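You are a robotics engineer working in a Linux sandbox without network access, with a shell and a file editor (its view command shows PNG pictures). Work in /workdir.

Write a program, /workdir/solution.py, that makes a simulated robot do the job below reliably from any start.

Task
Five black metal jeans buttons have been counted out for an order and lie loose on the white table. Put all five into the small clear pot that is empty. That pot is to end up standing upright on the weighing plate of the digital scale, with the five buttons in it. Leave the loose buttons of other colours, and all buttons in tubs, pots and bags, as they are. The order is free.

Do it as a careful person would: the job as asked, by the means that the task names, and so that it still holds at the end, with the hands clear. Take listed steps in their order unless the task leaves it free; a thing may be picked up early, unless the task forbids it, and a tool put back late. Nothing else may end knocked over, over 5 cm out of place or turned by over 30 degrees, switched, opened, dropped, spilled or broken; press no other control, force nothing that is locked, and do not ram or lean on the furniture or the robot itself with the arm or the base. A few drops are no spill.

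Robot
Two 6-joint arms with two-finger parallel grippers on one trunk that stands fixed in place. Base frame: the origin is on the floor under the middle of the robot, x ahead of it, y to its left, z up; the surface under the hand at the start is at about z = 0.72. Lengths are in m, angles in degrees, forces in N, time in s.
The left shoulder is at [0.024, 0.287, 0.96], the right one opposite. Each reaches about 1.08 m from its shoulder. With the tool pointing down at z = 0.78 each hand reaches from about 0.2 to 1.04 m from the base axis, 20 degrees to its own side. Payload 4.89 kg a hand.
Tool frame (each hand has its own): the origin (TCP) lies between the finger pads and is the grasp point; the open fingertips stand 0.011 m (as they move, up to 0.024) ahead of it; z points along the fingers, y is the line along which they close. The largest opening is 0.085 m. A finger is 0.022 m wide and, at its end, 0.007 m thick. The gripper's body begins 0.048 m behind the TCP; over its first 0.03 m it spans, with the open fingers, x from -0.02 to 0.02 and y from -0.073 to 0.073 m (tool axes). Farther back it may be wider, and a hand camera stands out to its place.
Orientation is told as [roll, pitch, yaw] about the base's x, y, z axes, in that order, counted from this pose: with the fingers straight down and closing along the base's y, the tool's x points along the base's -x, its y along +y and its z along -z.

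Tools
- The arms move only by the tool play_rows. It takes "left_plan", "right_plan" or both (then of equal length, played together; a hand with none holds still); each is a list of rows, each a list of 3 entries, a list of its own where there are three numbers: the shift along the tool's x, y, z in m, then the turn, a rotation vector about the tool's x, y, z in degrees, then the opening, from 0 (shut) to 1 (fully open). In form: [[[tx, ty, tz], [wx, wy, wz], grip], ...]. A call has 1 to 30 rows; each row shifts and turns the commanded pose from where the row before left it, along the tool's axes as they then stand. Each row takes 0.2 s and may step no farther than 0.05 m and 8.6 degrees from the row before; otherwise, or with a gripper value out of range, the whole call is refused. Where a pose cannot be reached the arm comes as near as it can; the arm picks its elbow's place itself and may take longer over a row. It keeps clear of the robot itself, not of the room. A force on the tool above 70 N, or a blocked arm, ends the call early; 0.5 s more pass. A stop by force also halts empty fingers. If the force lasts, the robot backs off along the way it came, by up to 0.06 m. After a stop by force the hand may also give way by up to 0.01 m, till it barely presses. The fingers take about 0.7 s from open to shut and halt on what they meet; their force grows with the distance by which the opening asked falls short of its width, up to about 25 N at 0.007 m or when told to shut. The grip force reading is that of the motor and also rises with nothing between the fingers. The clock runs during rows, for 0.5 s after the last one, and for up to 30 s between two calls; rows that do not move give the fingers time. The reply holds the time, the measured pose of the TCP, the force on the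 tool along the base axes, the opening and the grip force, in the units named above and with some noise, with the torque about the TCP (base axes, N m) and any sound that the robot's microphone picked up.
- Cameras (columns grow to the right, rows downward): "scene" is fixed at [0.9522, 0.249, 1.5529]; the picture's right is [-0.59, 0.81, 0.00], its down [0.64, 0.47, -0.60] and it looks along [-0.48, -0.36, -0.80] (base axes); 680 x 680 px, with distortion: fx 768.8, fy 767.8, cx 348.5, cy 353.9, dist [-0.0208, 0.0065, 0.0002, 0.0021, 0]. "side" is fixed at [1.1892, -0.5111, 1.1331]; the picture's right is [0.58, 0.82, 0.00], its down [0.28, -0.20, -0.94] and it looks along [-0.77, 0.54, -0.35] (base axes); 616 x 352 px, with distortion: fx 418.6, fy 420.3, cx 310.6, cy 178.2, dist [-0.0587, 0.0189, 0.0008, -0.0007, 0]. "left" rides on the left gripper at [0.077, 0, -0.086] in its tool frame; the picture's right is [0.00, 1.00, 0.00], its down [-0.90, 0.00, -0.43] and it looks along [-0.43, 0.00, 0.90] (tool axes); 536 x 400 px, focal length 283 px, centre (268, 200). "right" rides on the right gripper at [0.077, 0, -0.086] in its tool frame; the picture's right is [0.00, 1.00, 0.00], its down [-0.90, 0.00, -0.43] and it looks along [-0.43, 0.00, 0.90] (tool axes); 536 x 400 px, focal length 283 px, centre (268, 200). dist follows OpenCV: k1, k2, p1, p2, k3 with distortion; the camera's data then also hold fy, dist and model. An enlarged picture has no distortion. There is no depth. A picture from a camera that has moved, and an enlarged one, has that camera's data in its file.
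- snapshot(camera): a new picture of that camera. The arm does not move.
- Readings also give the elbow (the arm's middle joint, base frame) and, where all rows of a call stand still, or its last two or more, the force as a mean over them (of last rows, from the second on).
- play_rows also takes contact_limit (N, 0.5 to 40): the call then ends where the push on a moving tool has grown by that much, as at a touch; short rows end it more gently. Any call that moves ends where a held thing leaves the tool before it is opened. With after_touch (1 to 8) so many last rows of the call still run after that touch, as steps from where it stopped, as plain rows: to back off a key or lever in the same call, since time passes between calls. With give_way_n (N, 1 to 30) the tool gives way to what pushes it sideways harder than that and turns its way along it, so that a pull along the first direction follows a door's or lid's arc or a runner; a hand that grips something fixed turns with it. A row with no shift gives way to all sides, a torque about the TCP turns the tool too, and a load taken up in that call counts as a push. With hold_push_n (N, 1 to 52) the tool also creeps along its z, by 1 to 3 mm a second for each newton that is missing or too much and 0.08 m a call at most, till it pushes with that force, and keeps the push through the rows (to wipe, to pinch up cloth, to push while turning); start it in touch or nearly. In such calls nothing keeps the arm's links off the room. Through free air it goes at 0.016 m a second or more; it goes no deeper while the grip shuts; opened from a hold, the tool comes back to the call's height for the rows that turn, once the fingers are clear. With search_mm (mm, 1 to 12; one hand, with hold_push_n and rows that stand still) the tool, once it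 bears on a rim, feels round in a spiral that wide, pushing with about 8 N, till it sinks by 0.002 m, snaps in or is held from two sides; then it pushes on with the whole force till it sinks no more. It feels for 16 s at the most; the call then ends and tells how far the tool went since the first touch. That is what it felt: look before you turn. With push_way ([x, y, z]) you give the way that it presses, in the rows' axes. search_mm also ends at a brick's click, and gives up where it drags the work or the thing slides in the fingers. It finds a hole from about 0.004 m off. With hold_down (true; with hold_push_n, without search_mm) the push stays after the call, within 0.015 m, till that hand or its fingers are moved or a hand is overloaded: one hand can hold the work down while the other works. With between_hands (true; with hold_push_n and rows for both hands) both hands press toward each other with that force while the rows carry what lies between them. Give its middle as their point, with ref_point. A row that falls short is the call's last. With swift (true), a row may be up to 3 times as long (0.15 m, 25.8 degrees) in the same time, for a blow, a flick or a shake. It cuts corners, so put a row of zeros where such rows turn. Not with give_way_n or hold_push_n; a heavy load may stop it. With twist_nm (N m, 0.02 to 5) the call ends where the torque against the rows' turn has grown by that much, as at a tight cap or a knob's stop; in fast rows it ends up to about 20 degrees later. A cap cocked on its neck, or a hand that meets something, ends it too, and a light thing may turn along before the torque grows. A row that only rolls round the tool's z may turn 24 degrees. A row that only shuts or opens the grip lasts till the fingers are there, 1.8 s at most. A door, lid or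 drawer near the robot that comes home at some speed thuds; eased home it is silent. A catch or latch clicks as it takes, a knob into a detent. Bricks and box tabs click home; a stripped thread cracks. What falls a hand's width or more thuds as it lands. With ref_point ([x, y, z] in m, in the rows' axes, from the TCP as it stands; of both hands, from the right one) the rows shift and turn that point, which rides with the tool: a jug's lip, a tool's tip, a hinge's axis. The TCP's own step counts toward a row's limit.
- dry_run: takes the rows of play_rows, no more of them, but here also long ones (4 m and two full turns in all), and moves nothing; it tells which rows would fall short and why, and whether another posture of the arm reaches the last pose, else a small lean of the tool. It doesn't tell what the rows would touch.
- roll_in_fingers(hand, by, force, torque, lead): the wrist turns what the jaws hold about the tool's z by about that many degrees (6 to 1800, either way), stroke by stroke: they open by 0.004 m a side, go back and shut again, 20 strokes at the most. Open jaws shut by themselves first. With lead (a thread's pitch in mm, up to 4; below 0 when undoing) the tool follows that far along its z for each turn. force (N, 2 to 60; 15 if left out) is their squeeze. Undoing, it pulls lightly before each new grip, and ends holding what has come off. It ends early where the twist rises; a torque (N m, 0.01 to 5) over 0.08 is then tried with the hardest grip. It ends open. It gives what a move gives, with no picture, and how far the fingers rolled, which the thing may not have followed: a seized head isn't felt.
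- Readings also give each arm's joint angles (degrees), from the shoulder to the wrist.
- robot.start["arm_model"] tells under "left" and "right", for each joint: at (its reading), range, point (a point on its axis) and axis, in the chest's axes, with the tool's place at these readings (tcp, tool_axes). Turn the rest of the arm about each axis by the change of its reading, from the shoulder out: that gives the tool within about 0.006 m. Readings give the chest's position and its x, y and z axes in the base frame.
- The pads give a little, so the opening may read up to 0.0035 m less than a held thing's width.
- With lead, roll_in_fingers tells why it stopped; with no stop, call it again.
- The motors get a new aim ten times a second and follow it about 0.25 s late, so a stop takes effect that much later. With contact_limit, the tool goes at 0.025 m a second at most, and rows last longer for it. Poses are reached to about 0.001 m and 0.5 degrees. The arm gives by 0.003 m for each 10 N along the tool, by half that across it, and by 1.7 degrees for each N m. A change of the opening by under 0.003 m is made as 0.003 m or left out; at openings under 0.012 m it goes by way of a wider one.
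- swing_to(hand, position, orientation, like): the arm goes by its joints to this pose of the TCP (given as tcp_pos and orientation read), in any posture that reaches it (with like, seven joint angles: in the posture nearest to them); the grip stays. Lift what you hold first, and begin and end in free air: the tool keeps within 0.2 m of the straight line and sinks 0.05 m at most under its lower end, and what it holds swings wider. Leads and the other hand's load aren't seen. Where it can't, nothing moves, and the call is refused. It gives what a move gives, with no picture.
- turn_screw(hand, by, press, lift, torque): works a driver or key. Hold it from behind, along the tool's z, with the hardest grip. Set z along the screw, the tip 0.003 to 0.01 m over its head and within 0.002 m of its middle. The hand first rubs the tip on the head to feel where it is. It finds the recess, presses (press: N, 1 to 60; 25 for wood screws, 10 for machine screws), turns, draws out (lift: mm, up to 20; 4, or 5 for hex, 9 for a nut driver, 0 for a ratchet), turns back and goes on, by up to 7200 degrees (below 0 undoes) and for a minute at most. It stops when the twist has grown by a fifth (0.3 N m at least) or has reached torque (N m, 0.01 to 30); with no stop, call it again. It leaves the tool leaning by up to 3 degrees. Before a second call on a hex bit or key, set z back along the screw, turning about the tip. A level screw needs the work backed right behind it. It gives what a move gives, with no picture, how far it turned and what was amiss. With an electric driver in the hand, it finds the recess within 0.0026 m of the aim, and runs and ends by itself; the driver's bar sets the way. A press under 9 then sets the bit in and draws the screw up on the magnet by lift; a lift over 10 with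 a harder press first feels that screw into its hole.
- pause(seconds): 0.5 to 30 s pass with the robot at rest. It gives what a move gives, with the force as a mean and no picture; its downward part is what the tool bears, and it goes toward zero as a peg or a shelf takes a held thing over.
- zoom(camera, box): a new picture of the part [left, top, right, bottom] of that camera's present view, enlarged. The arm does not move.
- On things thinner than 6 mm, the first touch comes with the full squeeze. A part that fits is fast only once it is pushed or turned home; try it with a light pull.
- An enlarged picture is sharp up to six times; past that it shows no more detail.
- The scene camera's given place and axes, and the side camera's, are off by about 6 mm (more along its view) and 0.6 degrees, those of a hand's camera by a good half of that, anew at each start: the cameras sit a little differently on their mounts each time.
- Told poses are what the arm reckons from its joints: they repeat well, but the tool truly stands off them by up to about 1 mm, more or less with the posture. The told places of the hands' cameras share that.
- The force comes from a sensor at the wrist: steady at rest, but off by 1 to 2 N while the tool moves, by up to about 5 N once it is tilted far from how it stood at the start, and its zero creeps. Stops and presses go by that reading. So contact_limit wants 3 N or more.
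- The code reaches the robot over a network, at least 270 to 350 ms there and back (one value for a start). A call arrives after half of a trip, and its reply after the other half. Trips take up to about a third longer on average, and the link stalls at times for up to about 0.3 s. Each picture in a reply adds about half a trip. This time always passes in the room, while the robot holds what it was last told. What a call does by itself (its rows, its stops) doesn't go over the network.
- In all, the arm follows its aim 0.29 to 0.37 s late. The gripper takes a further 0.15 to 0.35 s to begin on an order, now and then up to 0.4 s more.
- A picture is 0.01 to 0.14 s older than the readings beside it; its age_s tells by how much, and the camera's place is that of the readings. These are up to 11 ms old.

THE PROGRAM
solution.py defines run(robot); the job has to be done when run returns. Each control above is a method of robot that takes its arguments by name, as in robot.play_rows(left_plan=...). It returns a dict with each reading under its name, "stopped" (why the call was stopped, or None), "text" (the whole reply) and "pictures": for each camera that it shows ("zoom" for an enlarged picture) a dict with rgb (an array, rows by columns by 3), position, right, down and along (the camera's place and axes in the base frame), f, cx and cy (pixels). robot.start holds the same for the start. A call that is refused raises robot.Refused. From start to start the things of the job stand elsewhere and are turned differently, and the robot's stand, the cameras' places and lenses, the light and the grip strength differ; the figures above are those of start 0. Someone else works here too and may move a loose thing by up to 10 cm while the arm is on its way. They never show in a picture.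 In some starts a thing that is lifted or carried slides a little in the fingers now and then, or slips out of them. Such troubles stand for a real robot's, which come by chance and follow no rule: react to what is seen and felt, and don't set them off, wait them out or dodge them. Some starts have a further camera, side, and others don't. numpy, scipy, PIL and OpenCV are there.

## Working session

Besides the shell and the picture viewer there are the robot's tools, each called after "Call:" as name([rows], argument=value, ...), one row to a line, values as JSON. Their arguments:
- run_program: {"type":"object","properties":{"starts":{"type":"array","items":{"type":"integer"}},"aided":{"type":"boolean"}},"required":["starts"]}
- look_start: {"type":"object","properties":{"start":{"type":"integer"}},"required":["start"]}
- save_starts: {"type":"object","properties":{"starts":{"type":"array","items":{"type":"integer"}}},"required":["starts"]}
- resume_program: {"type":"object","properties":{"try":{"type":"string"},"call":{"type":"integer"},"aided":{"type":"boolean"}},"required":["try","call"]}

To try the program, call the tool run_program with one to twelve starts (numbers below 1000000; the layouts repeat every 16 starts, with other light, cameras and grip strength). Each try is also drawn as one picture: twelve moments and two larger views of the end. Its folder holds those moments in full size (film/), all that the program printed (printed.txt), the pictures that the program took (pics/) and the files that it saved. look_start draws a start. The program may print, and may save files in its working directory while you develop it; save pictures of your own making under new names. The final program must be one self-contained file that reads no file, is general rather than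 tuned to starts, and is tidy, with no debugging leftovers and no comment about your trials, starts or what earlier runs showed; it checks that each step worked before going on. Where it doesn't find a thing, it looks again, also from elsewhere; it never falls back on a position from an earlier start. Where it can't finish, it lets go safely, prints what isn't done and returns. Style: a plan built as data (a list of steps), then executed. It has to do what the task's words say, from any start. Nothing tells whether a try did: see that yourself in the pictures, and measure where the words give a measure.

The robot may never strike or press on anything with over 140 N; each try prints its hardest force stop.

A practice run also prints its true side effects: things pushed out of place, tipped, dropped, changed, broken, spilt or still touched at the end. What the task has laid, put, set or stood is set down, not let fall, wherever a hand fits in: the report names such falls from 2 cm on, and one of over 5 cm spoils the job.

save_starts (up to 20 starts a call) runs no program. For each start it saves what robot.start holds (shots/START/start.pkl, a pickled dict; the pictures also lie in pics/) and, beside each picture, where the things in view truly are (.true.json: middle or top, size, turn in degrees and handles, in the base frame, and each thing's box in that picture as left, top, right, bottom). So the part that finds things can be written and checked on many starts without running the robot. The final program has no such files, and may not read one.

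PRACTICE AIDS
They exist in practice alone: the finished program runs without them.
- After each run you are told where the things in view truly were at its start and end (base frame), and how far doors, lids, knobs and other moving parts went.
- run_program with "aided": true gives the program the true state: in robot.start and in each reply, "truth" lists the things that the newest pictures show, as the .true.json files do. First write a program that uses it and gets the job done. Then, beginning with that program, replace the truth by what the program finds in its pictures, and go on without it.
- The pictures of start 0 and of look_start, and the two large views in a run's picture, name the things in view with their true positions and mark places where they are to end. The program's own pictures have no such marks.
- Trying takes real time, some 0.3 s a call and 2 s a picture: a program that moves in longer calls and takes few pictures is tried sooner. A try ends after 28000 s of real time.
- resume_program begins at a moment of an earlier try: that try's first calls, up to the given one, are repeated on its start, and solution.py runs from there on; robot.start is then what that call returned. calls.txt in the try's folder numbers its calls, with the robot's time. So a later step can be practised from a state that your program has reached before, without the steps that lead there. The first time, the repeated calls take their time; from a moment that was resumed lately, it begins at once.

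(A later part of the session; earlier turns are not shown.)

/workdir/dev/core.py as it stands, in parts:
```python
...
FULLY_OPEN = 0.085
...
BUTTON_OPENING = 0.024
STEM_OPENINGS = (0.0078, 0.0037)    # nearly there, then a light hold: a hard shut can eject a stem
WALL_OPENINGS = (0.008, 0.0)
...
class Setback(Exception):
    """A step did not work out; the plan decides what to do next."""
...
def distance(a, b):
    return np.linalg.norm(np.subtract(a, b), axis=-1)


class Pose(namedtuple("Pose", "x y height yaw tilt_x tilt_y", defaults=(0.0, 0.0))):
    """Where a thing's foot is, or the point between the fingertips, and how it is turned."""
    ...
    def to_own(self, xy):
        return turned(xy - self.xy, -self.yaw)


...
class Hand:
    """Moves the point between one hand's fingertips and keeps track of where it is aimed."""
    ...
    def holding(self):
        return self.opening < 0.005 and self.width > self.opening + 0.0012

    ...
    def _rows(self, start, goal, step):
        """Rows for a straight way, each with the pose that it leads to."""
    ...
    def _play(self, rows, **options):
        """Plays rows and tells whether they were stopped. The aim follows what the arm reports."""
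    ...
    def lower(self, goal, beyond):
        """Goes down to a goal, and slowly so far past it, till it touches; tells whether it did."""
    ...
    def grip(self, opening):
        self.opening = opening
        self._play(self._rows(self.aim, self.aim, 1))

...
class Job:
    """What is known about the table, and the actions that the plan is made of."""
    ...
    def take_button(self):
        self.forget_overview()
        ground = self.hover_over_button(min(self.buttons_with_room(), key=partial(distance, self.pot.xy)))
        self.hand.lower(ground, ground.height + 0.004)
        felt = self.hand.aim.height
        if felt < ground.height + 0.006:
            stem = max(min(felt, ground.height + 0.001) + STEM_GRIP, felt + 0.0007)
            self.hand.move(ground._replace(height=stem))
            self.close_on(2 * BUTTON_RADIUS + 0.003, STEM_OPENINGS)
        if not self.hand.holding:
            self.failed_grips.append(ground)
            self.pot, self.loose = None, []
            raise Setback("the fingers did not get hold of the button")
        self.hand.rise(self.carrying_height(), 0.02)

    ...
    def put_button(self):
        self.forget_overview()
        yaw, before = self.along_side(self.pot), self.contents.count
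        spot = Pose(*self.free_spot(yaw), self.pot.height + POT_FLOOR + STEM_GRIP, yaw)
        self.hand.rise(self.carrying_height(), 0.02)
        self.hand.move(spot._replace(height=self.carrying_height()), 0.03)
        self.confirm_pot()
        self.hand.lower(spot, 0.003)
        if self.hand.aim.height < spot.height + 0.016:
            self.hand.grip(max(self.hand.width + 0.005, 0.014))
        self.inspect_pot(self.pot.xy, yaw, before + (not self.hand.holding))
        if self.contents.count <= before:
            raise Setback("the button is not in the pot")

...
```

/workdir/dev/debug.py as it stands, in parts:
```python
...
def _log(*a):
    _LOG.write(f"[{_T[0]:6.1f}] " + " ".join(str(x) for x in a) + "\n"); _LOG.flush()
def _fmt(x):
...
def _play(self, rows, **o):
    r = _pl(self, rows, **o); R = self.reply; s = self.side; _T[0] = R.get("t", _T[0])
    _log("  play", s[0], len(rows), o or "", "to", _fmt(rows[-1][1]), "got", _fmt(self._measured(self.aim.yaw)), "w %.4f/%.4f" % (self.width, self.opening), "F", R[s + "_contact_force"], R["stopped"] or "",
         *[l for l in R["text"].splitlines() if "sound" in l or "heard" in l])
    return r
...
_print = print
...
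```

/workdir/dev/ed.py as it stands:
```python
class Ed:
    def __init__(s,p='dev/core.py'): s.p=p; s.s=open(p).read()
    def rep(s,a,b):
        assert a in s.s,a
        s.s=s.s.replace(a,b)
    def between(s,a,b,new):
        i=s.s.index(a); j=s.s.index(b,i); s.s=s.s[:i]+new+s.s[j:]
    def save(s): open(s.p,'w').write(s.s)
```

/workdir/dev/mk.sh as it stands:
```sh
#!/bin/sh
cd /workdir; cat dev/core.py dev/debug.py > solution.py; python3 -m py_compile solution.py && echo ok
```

```bash
cd /workdir; python3 - <<'E'
import sys; sys.path.insert(0,'dev')
from ed import Ed
e=Ed()
e.rep("(0.0078, 0.0037)","(0.0078, 0.0033)")
e.rep("self.opening + 0.0012","self.opening + 0.0013")
e.rep("self.hand.lower(spot, 0.003)","self.hand.lower(spot, 0.008)")
e.rep("self.hand.lower(ground, ground.height + 0.004)","self.hand.lower(ground, ground.height + 0.006)")
e.save()
e=Ed('dev/debug.py')
e.rep('"w %.4f/%.4f" % (self.width, self.opening)','"w %.4f/%.4f/%.0f" % (self.width, self.opening, R[s + "_grasp_force"])')
e.save()
E
cat > dev/inject.py <<'E'

_rng = None; _drops = Counter(); _JOB = []
_ji = Job.__init__
def _jinit(self, robot):
    global _rng
    _ji(self, robot); _JOB.append(self); _rng = np.random.default_rng(int(robot.start["pictures"]["scene"]["rgb"].sum()) + SALT)
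Job.__init__ = _jinit
_mv = Hand.move
def _move(self, goal, step=0.045):
    job = _JOB[0]
    if self.holding and distance(goal.xy, self.aim.xy) > 0.05 and abs(goal.height - self.aim.height) < 0.004:
        kind = "pot" if self.opening == 0 else "button"
        if _drops[kind] < LIMIT[kind] and (kind == "pot" and goal.x > 0.74 or kind == "button" and _rng.random() < 0.7):
            _drops[kind] += 1; keep = self.opening
            line = [Pose(*p) for p in np.linspace(self.aim, goal, 200)]
            if kind == "button" and _rng.random() < 0.6:
                d = _rng.uniform(0.044, 0.060)
                stop = next(p for p in line if abs(job.pot.to_own(p.xy)).max() < d)
                self._play(self._rows(self.aim, stop, step)); self.grip(0.014)
            else:
                if kind == "pot":
                    d = _rng.uniform(*POT_AT)
                    stop = next(p for p in line if distance(p.xy, goal.xy) < d)
                else:
                    stop = line[_rng.integers(40, 200)]
                rows = self._rows(self.aim, stop, step)
                rows[-1][0][2] = 0.016 / FULLY_OPEN
                self._play(rows)
            _print(f"[{_T[0]:.0f}] INJECT", kind, _fmt(stop)); _log("INJECT", kind, _fmt(stop))
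            self.grip(keep)
            raise Setback("done")
    return _mv(self, goal, step)
Hand.move = _move
E
(cat dev/core.py dev/debug.py; echo 'SALT=0; LIMIT={"button":3,"pot":2}; POT_AT=(0.05,0.14)'; cat dev/inject.py) > solution.py
```

```text
(no output)
```

Call:
run_program(starts=[16,18,20,23,25,28], aided=true)

```text
start 16: the program ran to its end; ended at 377 s after 207 calls; force stops 0; side effects: none; picture: runs/016_start16/film.png
truly, at the start (base frame, m): 17 mm jeans button middle [0.452, -0.036, 0.724], turned 148.0 degrees; weighing pot middle [0.574, -0.128, 0.742], turned -176.0 degrees; 17 mm jeans button middle [0.58, 0.008, 0.724], turned -17.0 degrees; 17 mm jeans button middle [0.424, -0.167, 0.724], turned -175.0 degrees; 17 mm jeans button middle [0.578, -0.028, 0.724], turned 96.0 degrees; 17 mm jeans button middle [0.545, 0.102, 0.724], turned -90.0 degrees; digital scale pan top [0.797, 0.002, 0.738], turned 86.0 degrees; big button tub middle [0.736, -0.38, 0.764], turned 89.0 degrees; 17 mm jeans button middle [0.68, -0.369, 0.73], turned 29.0 degrees; 14 mm shank button middle [0.686, -0.356, 0.727], turned -129.0 degrees; 20 mm copper jeans button middle [0.692, -0.387, 0.733], turned -21.0 degrees; 14 mm shank button middle [0.675, -0.387, 0.73], turned -75.0 degrees; 17 mm bronze jeans button middle [0.687, -0.411, 0.739], turned -36.0 degrees; 14 mm shank button middle [0.69, -0.399, 0.735], turned 100.0 degrees; big tub lid middle [0.488, 0.24, 0.725], turned 90.0 degrees; 20 mm bronze jeans button middle [0.707, -0.364, 0.728], turned -31.0 degrees
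truly, at the end (base frame, m): 17 mm jeans button middle [0.785, -0.006, 0.745], turned 113.0 degrees; weighing pot middle [0.798, 0.004, 0.76], turned 177.0 degrees; 17 mm jeans button middle [0.769, 0.013, 0.745], turned 47.0 degrees; 17 mm jeans button middle [0.768, -0.005, 0.745], turned -179.0 degrees; 17 mm jeans button middle [0.771, 0.031, 0.745], turned 54.0 degrees; 17 mm jeans button middle [0.801, -0.009, 0.745], turned 5.0 degrees; digital scale pan top [0.797, 0.002, 0.738], turned 86.0 degrees; folded cloth middle [0.538, -0.338, 0.722], its own corners [[0.662, -0.456, 0.721], [0.662, -0.213, 0.721], [0.596, -0.212, 0.722], [0.587, -0.464, 0.721]], 61% lying open; packing slip middle [0.62, 0.345, 0.72], its own corners [[0.657, 0.293, 0.72], [0.657, 0.397, 0.72], [0.583, 0.397, 0.72], [0.583, 0.293, 0.72]], 100% lying open; 14 mm shank button middle [0.677, -0.451, 0.743], turned -45.0 degrees; big tub lid middle [0.488, 0.24, 0.725], turned 90.0 degrees; 14 mm shank button middle [0.674, -0.451, 0.737], turned -104.0 degrees; 17 mm jeans button middle [0.679, -0.441, 0.737], turned 156.0 degrees; 17 mm bronze jeans button middle [0.687, -0.411, 0.739], turned -36.0 degrees; 14 mm shank button middle [0.686, -0.425, 0.738], turned -57.0 degrees; 17 mm jeans button middle [0.691, -0.437, 0.742], turned 170.0 degrees
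truly, parts that move: digital scale tare button slides from 0 (shut) to 2 (open) mm: -0 at the start, -0 to -0 on the way, -0 at the end
[42] INJECT button P(0.5604 -0.1037 0.0533 23.2 0.1 0.1)
[63] INJECT button P(0.5645 -0.0736 0.0534 3.9 0.1 0.1)
[82] INJECT button P(0.5241 -0.1106 0.0532 3.9 0.1 0.0)
[270] INJECT pot P(0.6462 -0.0620 0.0670 90.8 0.1 -8.0)
[324] INJECT pot P(0.6602 -0.0493 0.0669 87.8 0.6 -19.9)
[377] The job is done.

start 18: the program ran to its end; ended at 645 s after 333 calls; force stops 0; side effects: none; picture: runs/016_start18/film.png
truly, at the start (base frame, m): 17 mm jeans button middle [0.552, -0.064, 0.724], turned 61.0 degrees; weighing pot middle [0.64, -0.11, 0.742], turned 102.0 degrees; 17 mm jeans button middle [0.574, 0.061, 0.724], turned 85.0 degrees; 17 mm jeans button middle [0.572, -0.013, 0.724], turned -150.0 degrees; 17 mm jeans button middle [0.505, -0.069, 0.724], turned 15.0 degrees; 17 mm jeans button middle [0.63, -0.029, 0.724], turned -116.0 degrees; digital scale pan top [0.847, 0.001, 0.738], turned 86.0 degrees; 17 mm bronze jeans button middle [0.736, -0.412, 0.739], turned -36.0 degrees; 14 mm shank button middle [0.727, -0.451, 0.743], turned -45.0 degrees; 14 mm shank button middle [0.735, -0.425, 0.738], turned -57.0 degrees; 14 mm shank button middle [0.725, -0.387, 0.73], turned -76.0 degrees; 14 mm shank button middle [0.74, -0.399, 0.735], turned 100.0 degrees; 14 mm shank button middle [0.748, -0.42, 0.741], turned -63.0 degrees; 20 mm copper jeans button middle [0.742, -0.387, 0.733], turned -21.0 degrees; 14 mm shank button middle [0.749, -0.404, 0.737], turned 152.0 degrees; 17 mm jeans button middle [0.741, -0.437, 0.742], turned 170.0 degrees
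truly, at the end (base frame, m): 17 mm jeans button middle [0.874, 0.011, 0.745], turned 56.0 degrees; weighing pot middle [0.848, 0.002, 0.76], turned 86.0 degrees; 17 mm jeans button middle [0.851, 0.014, 0.746], turned -119.0 degrees; 17 mm jeans button middle [0.87, -0.01, 0.745], turned 115.0 degrees; 17 mm jeans button middle [0.832, 0.015, 0.745], turned -5.0 degrees; 17 mm jeans button middle [0.831, -0.007, 0.745], turned -67.0 degrees; digital scale pan top [0.847, 0.001, 0.738], turned 86.0 degrees; folded cloth middle [0.587, -0.338, 0.722], its own corners [[0.712, -0.456, 0.721], [0.712, -0.213, 0.721], [0.646, -0.212, 0.722], [0.636, -0.464, 0.721]], 61% lying open; big tub lid middle [0.538, 0.24, 0.725], turned 90.0 degrees; packing slip middle [0.67, 0.345, 0.72], its own corners [[0.707, 0.293, 0.72], [0.707, 0.397, 0.72], [0.633, 0.397, 0.72], [0.633, 0.293, 0.72]], 100% lying open; 14 mm shank button middle [0.727, -0.451, 0.743], turned -45.0 degrees; marker cap middle [0.665, 0.26, 0.73], turned 80.0 degrees; 17 mm jeans button middle [0.729, -0.441, 0.737], turned 156.0 degrees; 17 mm bronze jeans button middle [0.736, -0.412, 0.739], turned -36.0 degrees; 14 mm shank button middle [0.735, -0.425, 0.738], turned -57.0 degrees; 14 mm shank button middle [0.725, -0.387, 0.73], turned -76.0 degrees
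truly, parts that move: digital scale tare button slides from 0 (shut) to 2 (open) mm: -0 at the start, -0 to -0 on the way, -0 at the end
[79] INJECT button P(0.5779 -0.0802 0.0534 12.0 -0.1 0.0)
[98] INJECT button P(0.5960 -0.0627 0.0532 12.0 0.0 -0.0)
[116] INJECT button P(0.5586 -0.0859 0.0533 12.0 0.0 -0.0)
[134] put button 2 into the pot: what the hand held has slipped out
[158] pick up button 2: what the hand held has slipped out
[325] INJECT pot P(0.7408 -0.0425 0.0671 91.7 0.3 -7.9)
[364] find the pot: the pot is not in sight
[406] find the pot: the pot is not in sight
[435] INJECT pot P(0.7349 -0.0446 0.0669 91.9 0.1 -8.1)
[473] find the pot: the pot is not in sight
[514] find the pot: the pot is not in sight
[550] find the pot: the pot is not in sight
[600] find the pot: the pot is not in sight
[645] The job is done.

start 20: the program ran to its end; ended at 553 s after 314 calls; force stops 0; side effects: none; picture: runs/016_start20/film.png
truly, at the start (base frame, m): 17 mm jeans button middle [0.523, -0.026, 0.724], turned 34.0 degrees; weighing pot middle [0.604, -0.138, 0.742], turned 19.0 degrees; 17 mm jeans button middle [0.64, -0.003, 0.724], turned -169.0 degrees; 17 mm jeans button middle [0.557, 0.015, 0.724], turned 64.0 degrees; 17 mm jeans button middle [0.484, -0.097, 0.724], turned -12.0 degrees; 17 mm jeans button middle [0.687, -0.04, 0.724], turned 31.0 degrees; digital scale pan top [0.847, 0.001, 0.738], turned 86.0 degrees; folded cloth middle [0.587, -0.338, 0.722], its own corners [[0.712, -0.456, 0.721], [0.712, -0.213, 0.721], [0.646, -0.212, 0.722], [0.636, -0.464, 0.721]], 61% lying open; 17 mm bronze jeans button middle [0.736, -0.412, 0.739], turned -36.0 degrees; 14 mm shank button middle [0.725, -0.387, 0.73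], turned -76.0 degrees; 17 mm jeans button middle [0.73, -0.37, 0.73], turned 29.0 degrees; 14 mm shank button middle [0.74, -0.399, 0.735], turned 100.0 degrees; 20 mm copper jeans button middle [0.742, -0.387, 0.733], turned -21.0 degrees; 17 mm jeans button middle [0.741, -0.437, 0.742], turned 170.0 degrees; 14 mm shank button middle [0.734, -0.386, 0.728], turned 173.0 degrees; 14 mm shank button middle [0.748, -0.42, 0.741], turned -63.0 degrees
truly, at the end (base frame, m): 17 mm jeans button middle [0.852, -0.009, 0.745], turned 175.0 degrees; weighing pot middle [0.848, 0.002, 0.76], turned -4.0 degrees; 17 mm jeans button middle [0.83, -0.007, 0.745], turned 177.0 degrees; 17 mm jeans button middle [0.833, 0.016, 0.745], turned 57.0 degrees; 17 mm jeans button middle [0.878, 0.012, 0.745], turned -61.0 degrees; 17 mm jeans button middle [0.876, -0.011, 0.745], turned 58.0 degrees; digital scale pan top [0.847, 0.001, 0.738], turned 86.0 degrees; folded cloth middle [0.587, -0.338, 0.722], its own corners [[0.712, -0.456, 0.721], [0.712, -0.213, 0.721], [0.646, -0.212, 0.722], [0.636, -0.464, 0.721]], 61% lying open; big tub lid middle [0.538, 0.24, 0.725], turned 90.0 degrees; packing slip middle [0.67, 0.345, 0.72], its own corners [[0.707, 0.293, 0.72], [0.707, 0.397, 0.72], [0.633, 0.397, 0.72], [0.633, 0.293, 0.72]], 100% lying open; marker cap middle [0.665, 0.26, 0.73], turned 80.0 degrees; 17 mm bronze jeans button middle [0.736, -0.412, 0.739], turned -36.0 degrees; 14 mm shank button middle [0.735, -0.425, 0.738], turned -57.0 degrees; 14 mm shank button middle [0.725, -0.387, 0.73], turned -76.0 degrees; 17 mm jeans button middle [0.731, -0.463, 0.737], turned -53.0 degrees; 17 mm jeans button middle [0.741, -0.437, 0.742], turned 170.0 degrees
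truly, parts that move: digital scale tare button slides from 0 (shut) to 2 (open) mm: -0 at the start, -0 to -0 on the way, -0 at the end
[42] INJECT button P(0.6473 -0.0852 0.0533 37.8 -0.1 -0.0)
[62] INJECT button P(0.5463 -0.1323 0.0533 19.6 -0.0 0.1)
[82] INJECT button P(0.5575 -0.0968 0.0533 19.6 -0.0 0.1)
[330] pick up button 5: what the hand held has slipped out
[358] pick up button 5: what the hand held has slipped out
[418] pick up button 5: what the hand held has slipped out
[480] INJECT pot P(0.7380 0.0031 0.0670 91.2 0.1 -7.8)
[509] INJECT pot P(0.7280 0.0030 0.0670 92.1 0.1 -8.0)
[553] The job is done.

start 23: the program ran to its end; ended at 774 s after 452 calls; force stops 0; side effects: none; picture: runs/016_start23/film.png
truly, at the start (base frame, m): 17 mm jeans button middle [0.514, 0.076, 0.724], turned -138.0 degrees; weighing pot middle [0.653, -0.088, 0.742], turned -87.0 degrees; 17 mm jeans button middle [0.531, 0.119, 0.724], turned 63.0 degrees; 17 mm jeans button middle [0.564, -0.131, 0.724], turned 5.0 degrees; 17 mm jeans button middle [0.742, -0.086, 0.724], turned 28.0 degrees; 17 mm jeans button middle [0.621, 0.075, 0.724], turned -112.0 degrees; digital scale pan top [0.897, 0.052, 0.738], turned 86.0 degrees; marker cap middle [0.715, 0.31, 0.73], turned 80.0 degrees; big tub lid middle [0.588, 0.29, 0.725], turned 90.0 degrees; marker pen middle [0.764, 0.303, 0.729], turned 80.0 degrees; packing slip middle [0.72, 0.395, 0.72], its own corners [[0.757, 0.343, 0.72], [0.757, 0.447, 0.72], [0.683, 0.447, 0.72], [0.683, 0.343, 0.72]], 100% lying open; small parcel middle [0.74, 0.17, 0.737], turned 94.0 degrees; 20 mm bronze jeans button middle [0.837, 0.236, 0.727], turned -98.0 degrees; sorting pot middle [0.855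, 0.225, 0.742], turned 84.0 degrees; 20 mm bronze jeans button middle [0.837, 0.215, 0.727], turned -150.0 degrees; 20 mm bronze jeans button middle [0.855, 0.225, 0.727], turned 104.0 degrees
truly, at the end (base frame, m): 17 mm jeans button middle [0.868, 0.045, 0.745], turned -130.0 degrees; weighing pot middle [0.898, 0.053, 0.76], turned -94.0 degrees; 17 mm jeans button middle [0.869, 0.067, 0.745], turned 50.0 degrees; 17 mm jeans button middle [0.879, 0.043, 0.745], turned 148.0 degrees; 17 mm jeans button middle [0.887, 0.068, 0.745], turned -175.0 degrees; 17 mm jeans button middle [0.891, 0.053, 0.746], turned -144.0 degrees; digital scale pan top [0.897, 0.052, 0.738], turned 86.0 degrees; big tub lid middle [0.588, 0.29, 0.725], turned 90.0 degrees; pot lid middle [0.355, 0.27, 0.725], turned 90.0 degrees; folded cloth middle [0.638, -0.288, 0.722], its own corners [[0.762, -0.406, 0.721], [0.762, -0.163, 0.721], [0.696, -0.162, 0.722], [0.687, -0.414, 0.721]], 61% lying open; packing slip middle [0.72, 0.395, 0.72], its own corners [[0.757, 0.343, 0.72], [0.757, 0.447, 0.72], [0.683, 0.447, 0.72], [0.683, 0.343, 0.72]], 100% lying open; marker cap middle [0.715, 0.31, 0.73], turned 80.0 degrees; folded cloth middle [0.638, -0.61, 0.721], its own corners [[0.54, -0.791, 0.721], [0.55, -0.438, 0.721], [0.555, -0.444, 0.722], [0.545, -0.787, 0.722]], 54% lying open; 14 mm shank button middle [0.777, -0.401, 0.743], turned -45.0 degrees; 17 mm jeans button middle [0.779, -0.391, 0.737], turned 156.0 degrees; 17 mm jeans button middle [0.782, -0.412, 0.737], turned -53.0 degrees
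truly, parts that move: digital scale tare button slides from 0 (shut) to 2 (open) mm: -0 at the start, -0 to -0 on the way, -0 at the end
[40] INJECT button P(0.6963 -0.0917 0.0534 3.3 -0.1 -0.0)
[63] INJECT button P(0.6034 -0.1131 0.0533 -31.3 0.1 -0.0)
[84] INJECT button P(0.6291 -0.0374 0.0533 3.2 0.0 -0.0)
[174] make room at button 3: not yet
[226] pick up button 3: what the hand held has slipped out
[251] pick up button 3: what the hand held has slipped out
[275] pick up button 3: what the hand held has slipped out
[306] put button 3 into the pot: the pot is not where it was seen
[338] pick up button 4: the button is not where it was seen
[380] pick up button 4: what the hand held has slipped out
[408] pick up button 4: what the hand held has slipped out
[439] pick up button 4: what the hand held has slipped out
[482] pick up button 4: what the hand held has slipped out
[504] pick up button 4: what the hand held has slipped out
[526] pick up button 4: what the hand held has slipped out
[547] pick up button 4: what the hand held has slipped out
[568] pick up button 5: what the hand held has slipped out
[680] INJECT pot P(0.7714 0.0605 0.0670 88.9 -0.2 -8.0)
[722] INJECT pot P(0.7987 0.0594 0.0669 86.8 -0.5 -8.0)
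[774] The job is done.

start 25: the program ran to its end; ended at 368 s after 214 calls; force stops 0; side effects: none; picture: runs/016_start25/film.png
truly, at the start (base frame, m): 17 mm jeans button middle [0.757, 0.022, 0.724], turned -123.0 degrees; weighing pot middle [0.637, -0.123, 0.742], turned 172.0 degrees; 17 mm jeans button middle [0.596, 0.029, 0.724], turned 12.0 degrees; 17 mm jeans button middle [0.718, -0.106, 0.724], turned -173.0 degrees; 17 mm jeans button middle [0.602, 0.106, 0.724], turned 92.0 degrees; 17 mm jeans button middle [0.715, 0.032, 0.724], turned 41.0 degrees; digital scale pan top [0.897, 0.001, 0.738], turned 86.0 degrees; big tub lid middle [0.588, 0.24, 0.725], turned 90.0 degrees; marker cap middle [0.715, 0.26, 0.73], turned 80.0 degrees; folded cloth middle [0.637, -0.338, 0.722], its own corners [[0.762, -0.456, 0.721], [0.762, -0.213, 0.721], [0.696, -0.212, 0.722], [0.686, -0.464, 0.721]], 61% lying open; packing slip middle [0.72, 0.345, 0.72], its own corners [[0.757, 0.293, 0.72], [0.757, 0.397, 0.72], [0.683, 0.397, 0.72], [0.683, 0.293, 0.72]], 100% lying open; small parcel middle [0.74, 0.12, 0.737], turned 94.0 degrees; pot lid middle [0.355, 0.22, 0.725], turned 90.0 degrees; marker pen middle [0.764, 0.253, 0.729], turned 80.0 degrees; 14 mm shank button middle [0.786, -0.356, 0.727], turned -129.0 degrees; 17 mm jeans button middle [0.78, -0.37, 0.73], turned 29.0 degrees
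truly, at the end (base frame, m): 17 mm jeans button middle [0.786, -0.071, 0.741], turned 149.0 degrees; weighing pot middle [0.778, -0.058, 0.754], turned 178.0 degrees; 17 mm jeans button middle [0.771, -0.048, 0.735], turned -19.0 degrees; 17 mm jeans button middle [0.755, -0.069, 0.73], turned 177.0 degrees; 17 mm jeans button middle [0.77, -0.07, 0.736], turned 122.0 degrees; 17 mm jeans button middle [0.755, -0.045, 0.73], turned 123.0 degrees; digital scale pan top [0.897, 0.001, 0.738], turned 86.0 degrees; folded cloth middle [0.637, -0.338, 0.722], its own corners [[0.762, -0.456, 0.721], [0.762, -0.213, 0.721], [0.696, -0.212, 0.722], [0.686, -0.464, 0.721]], 61% lying open; big tub lid middle [0.588, 0.24, 0.725], turned 90.0 degrees; pot lid middle [0.355, 0.22, 0.725], turned 90.0 degrees; packing slip middle [0.72, 0.345, 0.72], its own corners [[0.757, 0.293, 0.72], [0.757, 0.397, 0.72], [0.683, 0.397, 0.72], [0.683, 0.293, 0.72]], 100% lying open; marker cap middle [0.715, 0.26, 0.73], turned 80.0 degrees; 14 mm shank button middle [0.777, -0.451, 0.743], turned -45.0 degrees; 17 mm jeans button middle [0.779, -0.441, 0.737], turned 156.0 degrees; 17 mm bronze jeans button middle [0.786, -0.412, 0.739], turned -36.0 degrees; 14 mm shank button middle [0.777, -0.428, 0.729], turned 37.0 degrees
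truly, parts that move: digital scale tare button slides from 0 (shut) to 2 (open) mm: -0 at the start, -0 to -0 on the way, -0 at the end
[71] INJECT button P(0.6102 -0.0633 0.0533 -7.5 -0.0 -0.1)
[152] INJECT button P(0.6222 0.0299 0.0532 -59.9 -0.0 0.1)
[182] INJECT button P(0.6469 -0.0637 0.0532 -7.6 -0.0 0.1)
[290] INJECT pot P(0.7725 -0.0499 0.0669 84.5 -0.8 -7.9)
[315] stand the pot on the weighing plate: the pot is not where it was seen
[324] stand the pot on the weighing plate: the pot is not where it was seen
[334] stand the pot on the weighing plate: the pot is not where it was seen
[344] stand the pot on the weighing plate: the pot is not where it was seen
[353] stand the pot on the weighing plate: the pot is not where it was seen
[362] stand the pot on the weighing plate: the pot is not where it was seen
[368] Not done: stand the pot on the weighing plate

start 28: the program ran to its end; ended at 809 s after 429 calls; force stops 0; side effects: none; picture: runs/016_start28/film.png
truly, at the start (base frame, m): 17 mm jeans button middle [0.523, -0.106, 0.724], turned 164.0 degrees; weighing pot middle [0.723, -0.099, 0.742], turned -168.0 degrees; 17 mm jeans button middle [0.676, 0.1, 0.724], turned 30.0 degrees; 17 mm jeans button middle [0.617, 0.04, 0.724], turned -46.0 degrees; 17 mm jeans button middle [0.528, 0.067, 0.724], turned 99.0 degrees; 17 mm jeans button middle [0.642, -0.085, 0.724], turned -118.0 degrees; digital scale pan top [0.897, 0.002, 0.738], turned 86.0 degrees; marker cap middle [0.715, 0.26, 0.73], turned 80.0 degrees; big tub lid middle [0.588, 0.24, 0.725], turned 90.0 degrees; packing slip middle [0.72, 0.345, 0.72], its own corners [[0.757, 0.293, 0.72], [0.757, 0.397, 0.72], [0.683, 0.397, 0.72], [0.683, 0.293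, 0.72]], 100% lying open; marker pen middle [0.764, 0.253, 0.729], turned 80.0 degrees; folded cloth middle [0.638, -0.338, 0.722], its own corners [[0.762, -0.456, 0.721], [0.762, -0.213, 0.721], [0.696, -0.212, 0.722], [0.687, -0.464, 0.721]], 61% lying open; small parcel middle [0.74, 0.12, 0.737], turned 94.0 degrees; 20 mm bronze jeans button middle [0.837, 0.186, 0.727], turned -98.0 degrees; sorting pot middle [0.855, 0.175, 0.742], turned 84.0 degrees; 20 mm bronze jeans button middle [0.837, 0.165, 0.727], turned -150.0 degrees
truly, at the end (base frame, m): 17 mm jeans button middle [0.894, -0.012, 0.746], turned 45.0 degrees; weighing pot middle [0.897, 0.003, 0.76], turned 176.0 degrees; 17 mm jeans button middle [0.867, -0.001, 0.745], turned -54.0 degrees; 17 mm jeans button middle [0.883, 0.0, 0.745], turned -18.0 degrees; 17 mm jeans button middle [0.883, -0.018, 0.745], turned 92.0 degrees; 17 mm jeans button middle [0.867, -0.018, 0.745], turned -130.0 degrees; digital scale pan top [0.897, 0.002, 0.738], turned 86.0 degrees; folded cloth middle [0.638, -0.338, 0.722], its own corners [[0.762, -0.456, 0.721], [0.762, -0.213, 0.721], [0.696, -0.212, 0.722], [0.687, -0.464, 0.721]], 61% lying open; big tub lid middle [0.588, 0.24, 0.725], turned 90.0 degrees; pot lid middle [0.355, 0.22, 0.725], turned 90.0 degrees; packing slip middle [0.72, 0.345, 0.72], its own corners [[0.757, 0.293, 0.72], [0.757, 0.397, 0.72], [0.683, 0.397, 0.72], [0.683, 0.293, 0.72]], 100% lying open; marker cap middle [0.715, 0.26, 0.73], turned 80.0 degrees; 14 mm shank button middle [0.777, -0.451, 0.743], turned -45.0 degrees; 17 mm jeans button middle [0.779, -0.441, 0.737], turned 156.0 degrees; 17 mm bronze jeans button middle [0.787, -0.411, 0.739], turned -36.0 degrees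; 14 mm shank button middle [0.775, -0.387, 0.73], turned -75.0 degrees
truly, parts that move: digital scale tare button slides from 0 (shut) to 2 (open) mm: -0 at the start, -0 to -0 on the way, -0 at the end
[66] INJECT button P(0.6757 -0.0531 0.0533 11.9 0.0 -0.0)
[87] INJECT button P(0.6706 -0.0941 0.0533 11.9 0.0 -0.0)
[93] pick up button 2: the button is not where it was seen
[112] INJECT button P(0.6592 -0.0541 0.0533 11.9 0.0 0.1)
[127] pick up button 2: the button is not where it was seen
[297] INJECT pot P(0.7723 -0.0726 0.0670 95.0 0.6 -7.9)
[324] stand the pot on the weighing plate: the pot is not where it was seen
[366] pick up button 5: the button is not where it was seen
[413] find button 5: no loose black button is in sight
[464] find button 5: no loose black button is in sight
[517] find button 5: no loose black button is in sight
[566] find button 5: no loose black button is in sight
[618] find button 5: no loose black button is in sight
[677] find button 5: no loose black button is in sight
[736] find button 5: no loose black button is in sight
[755] INJECT pot P(0.7587 -0.0549 0.0669 90.8 0.1 -7.9)
[809] The job is done.
```

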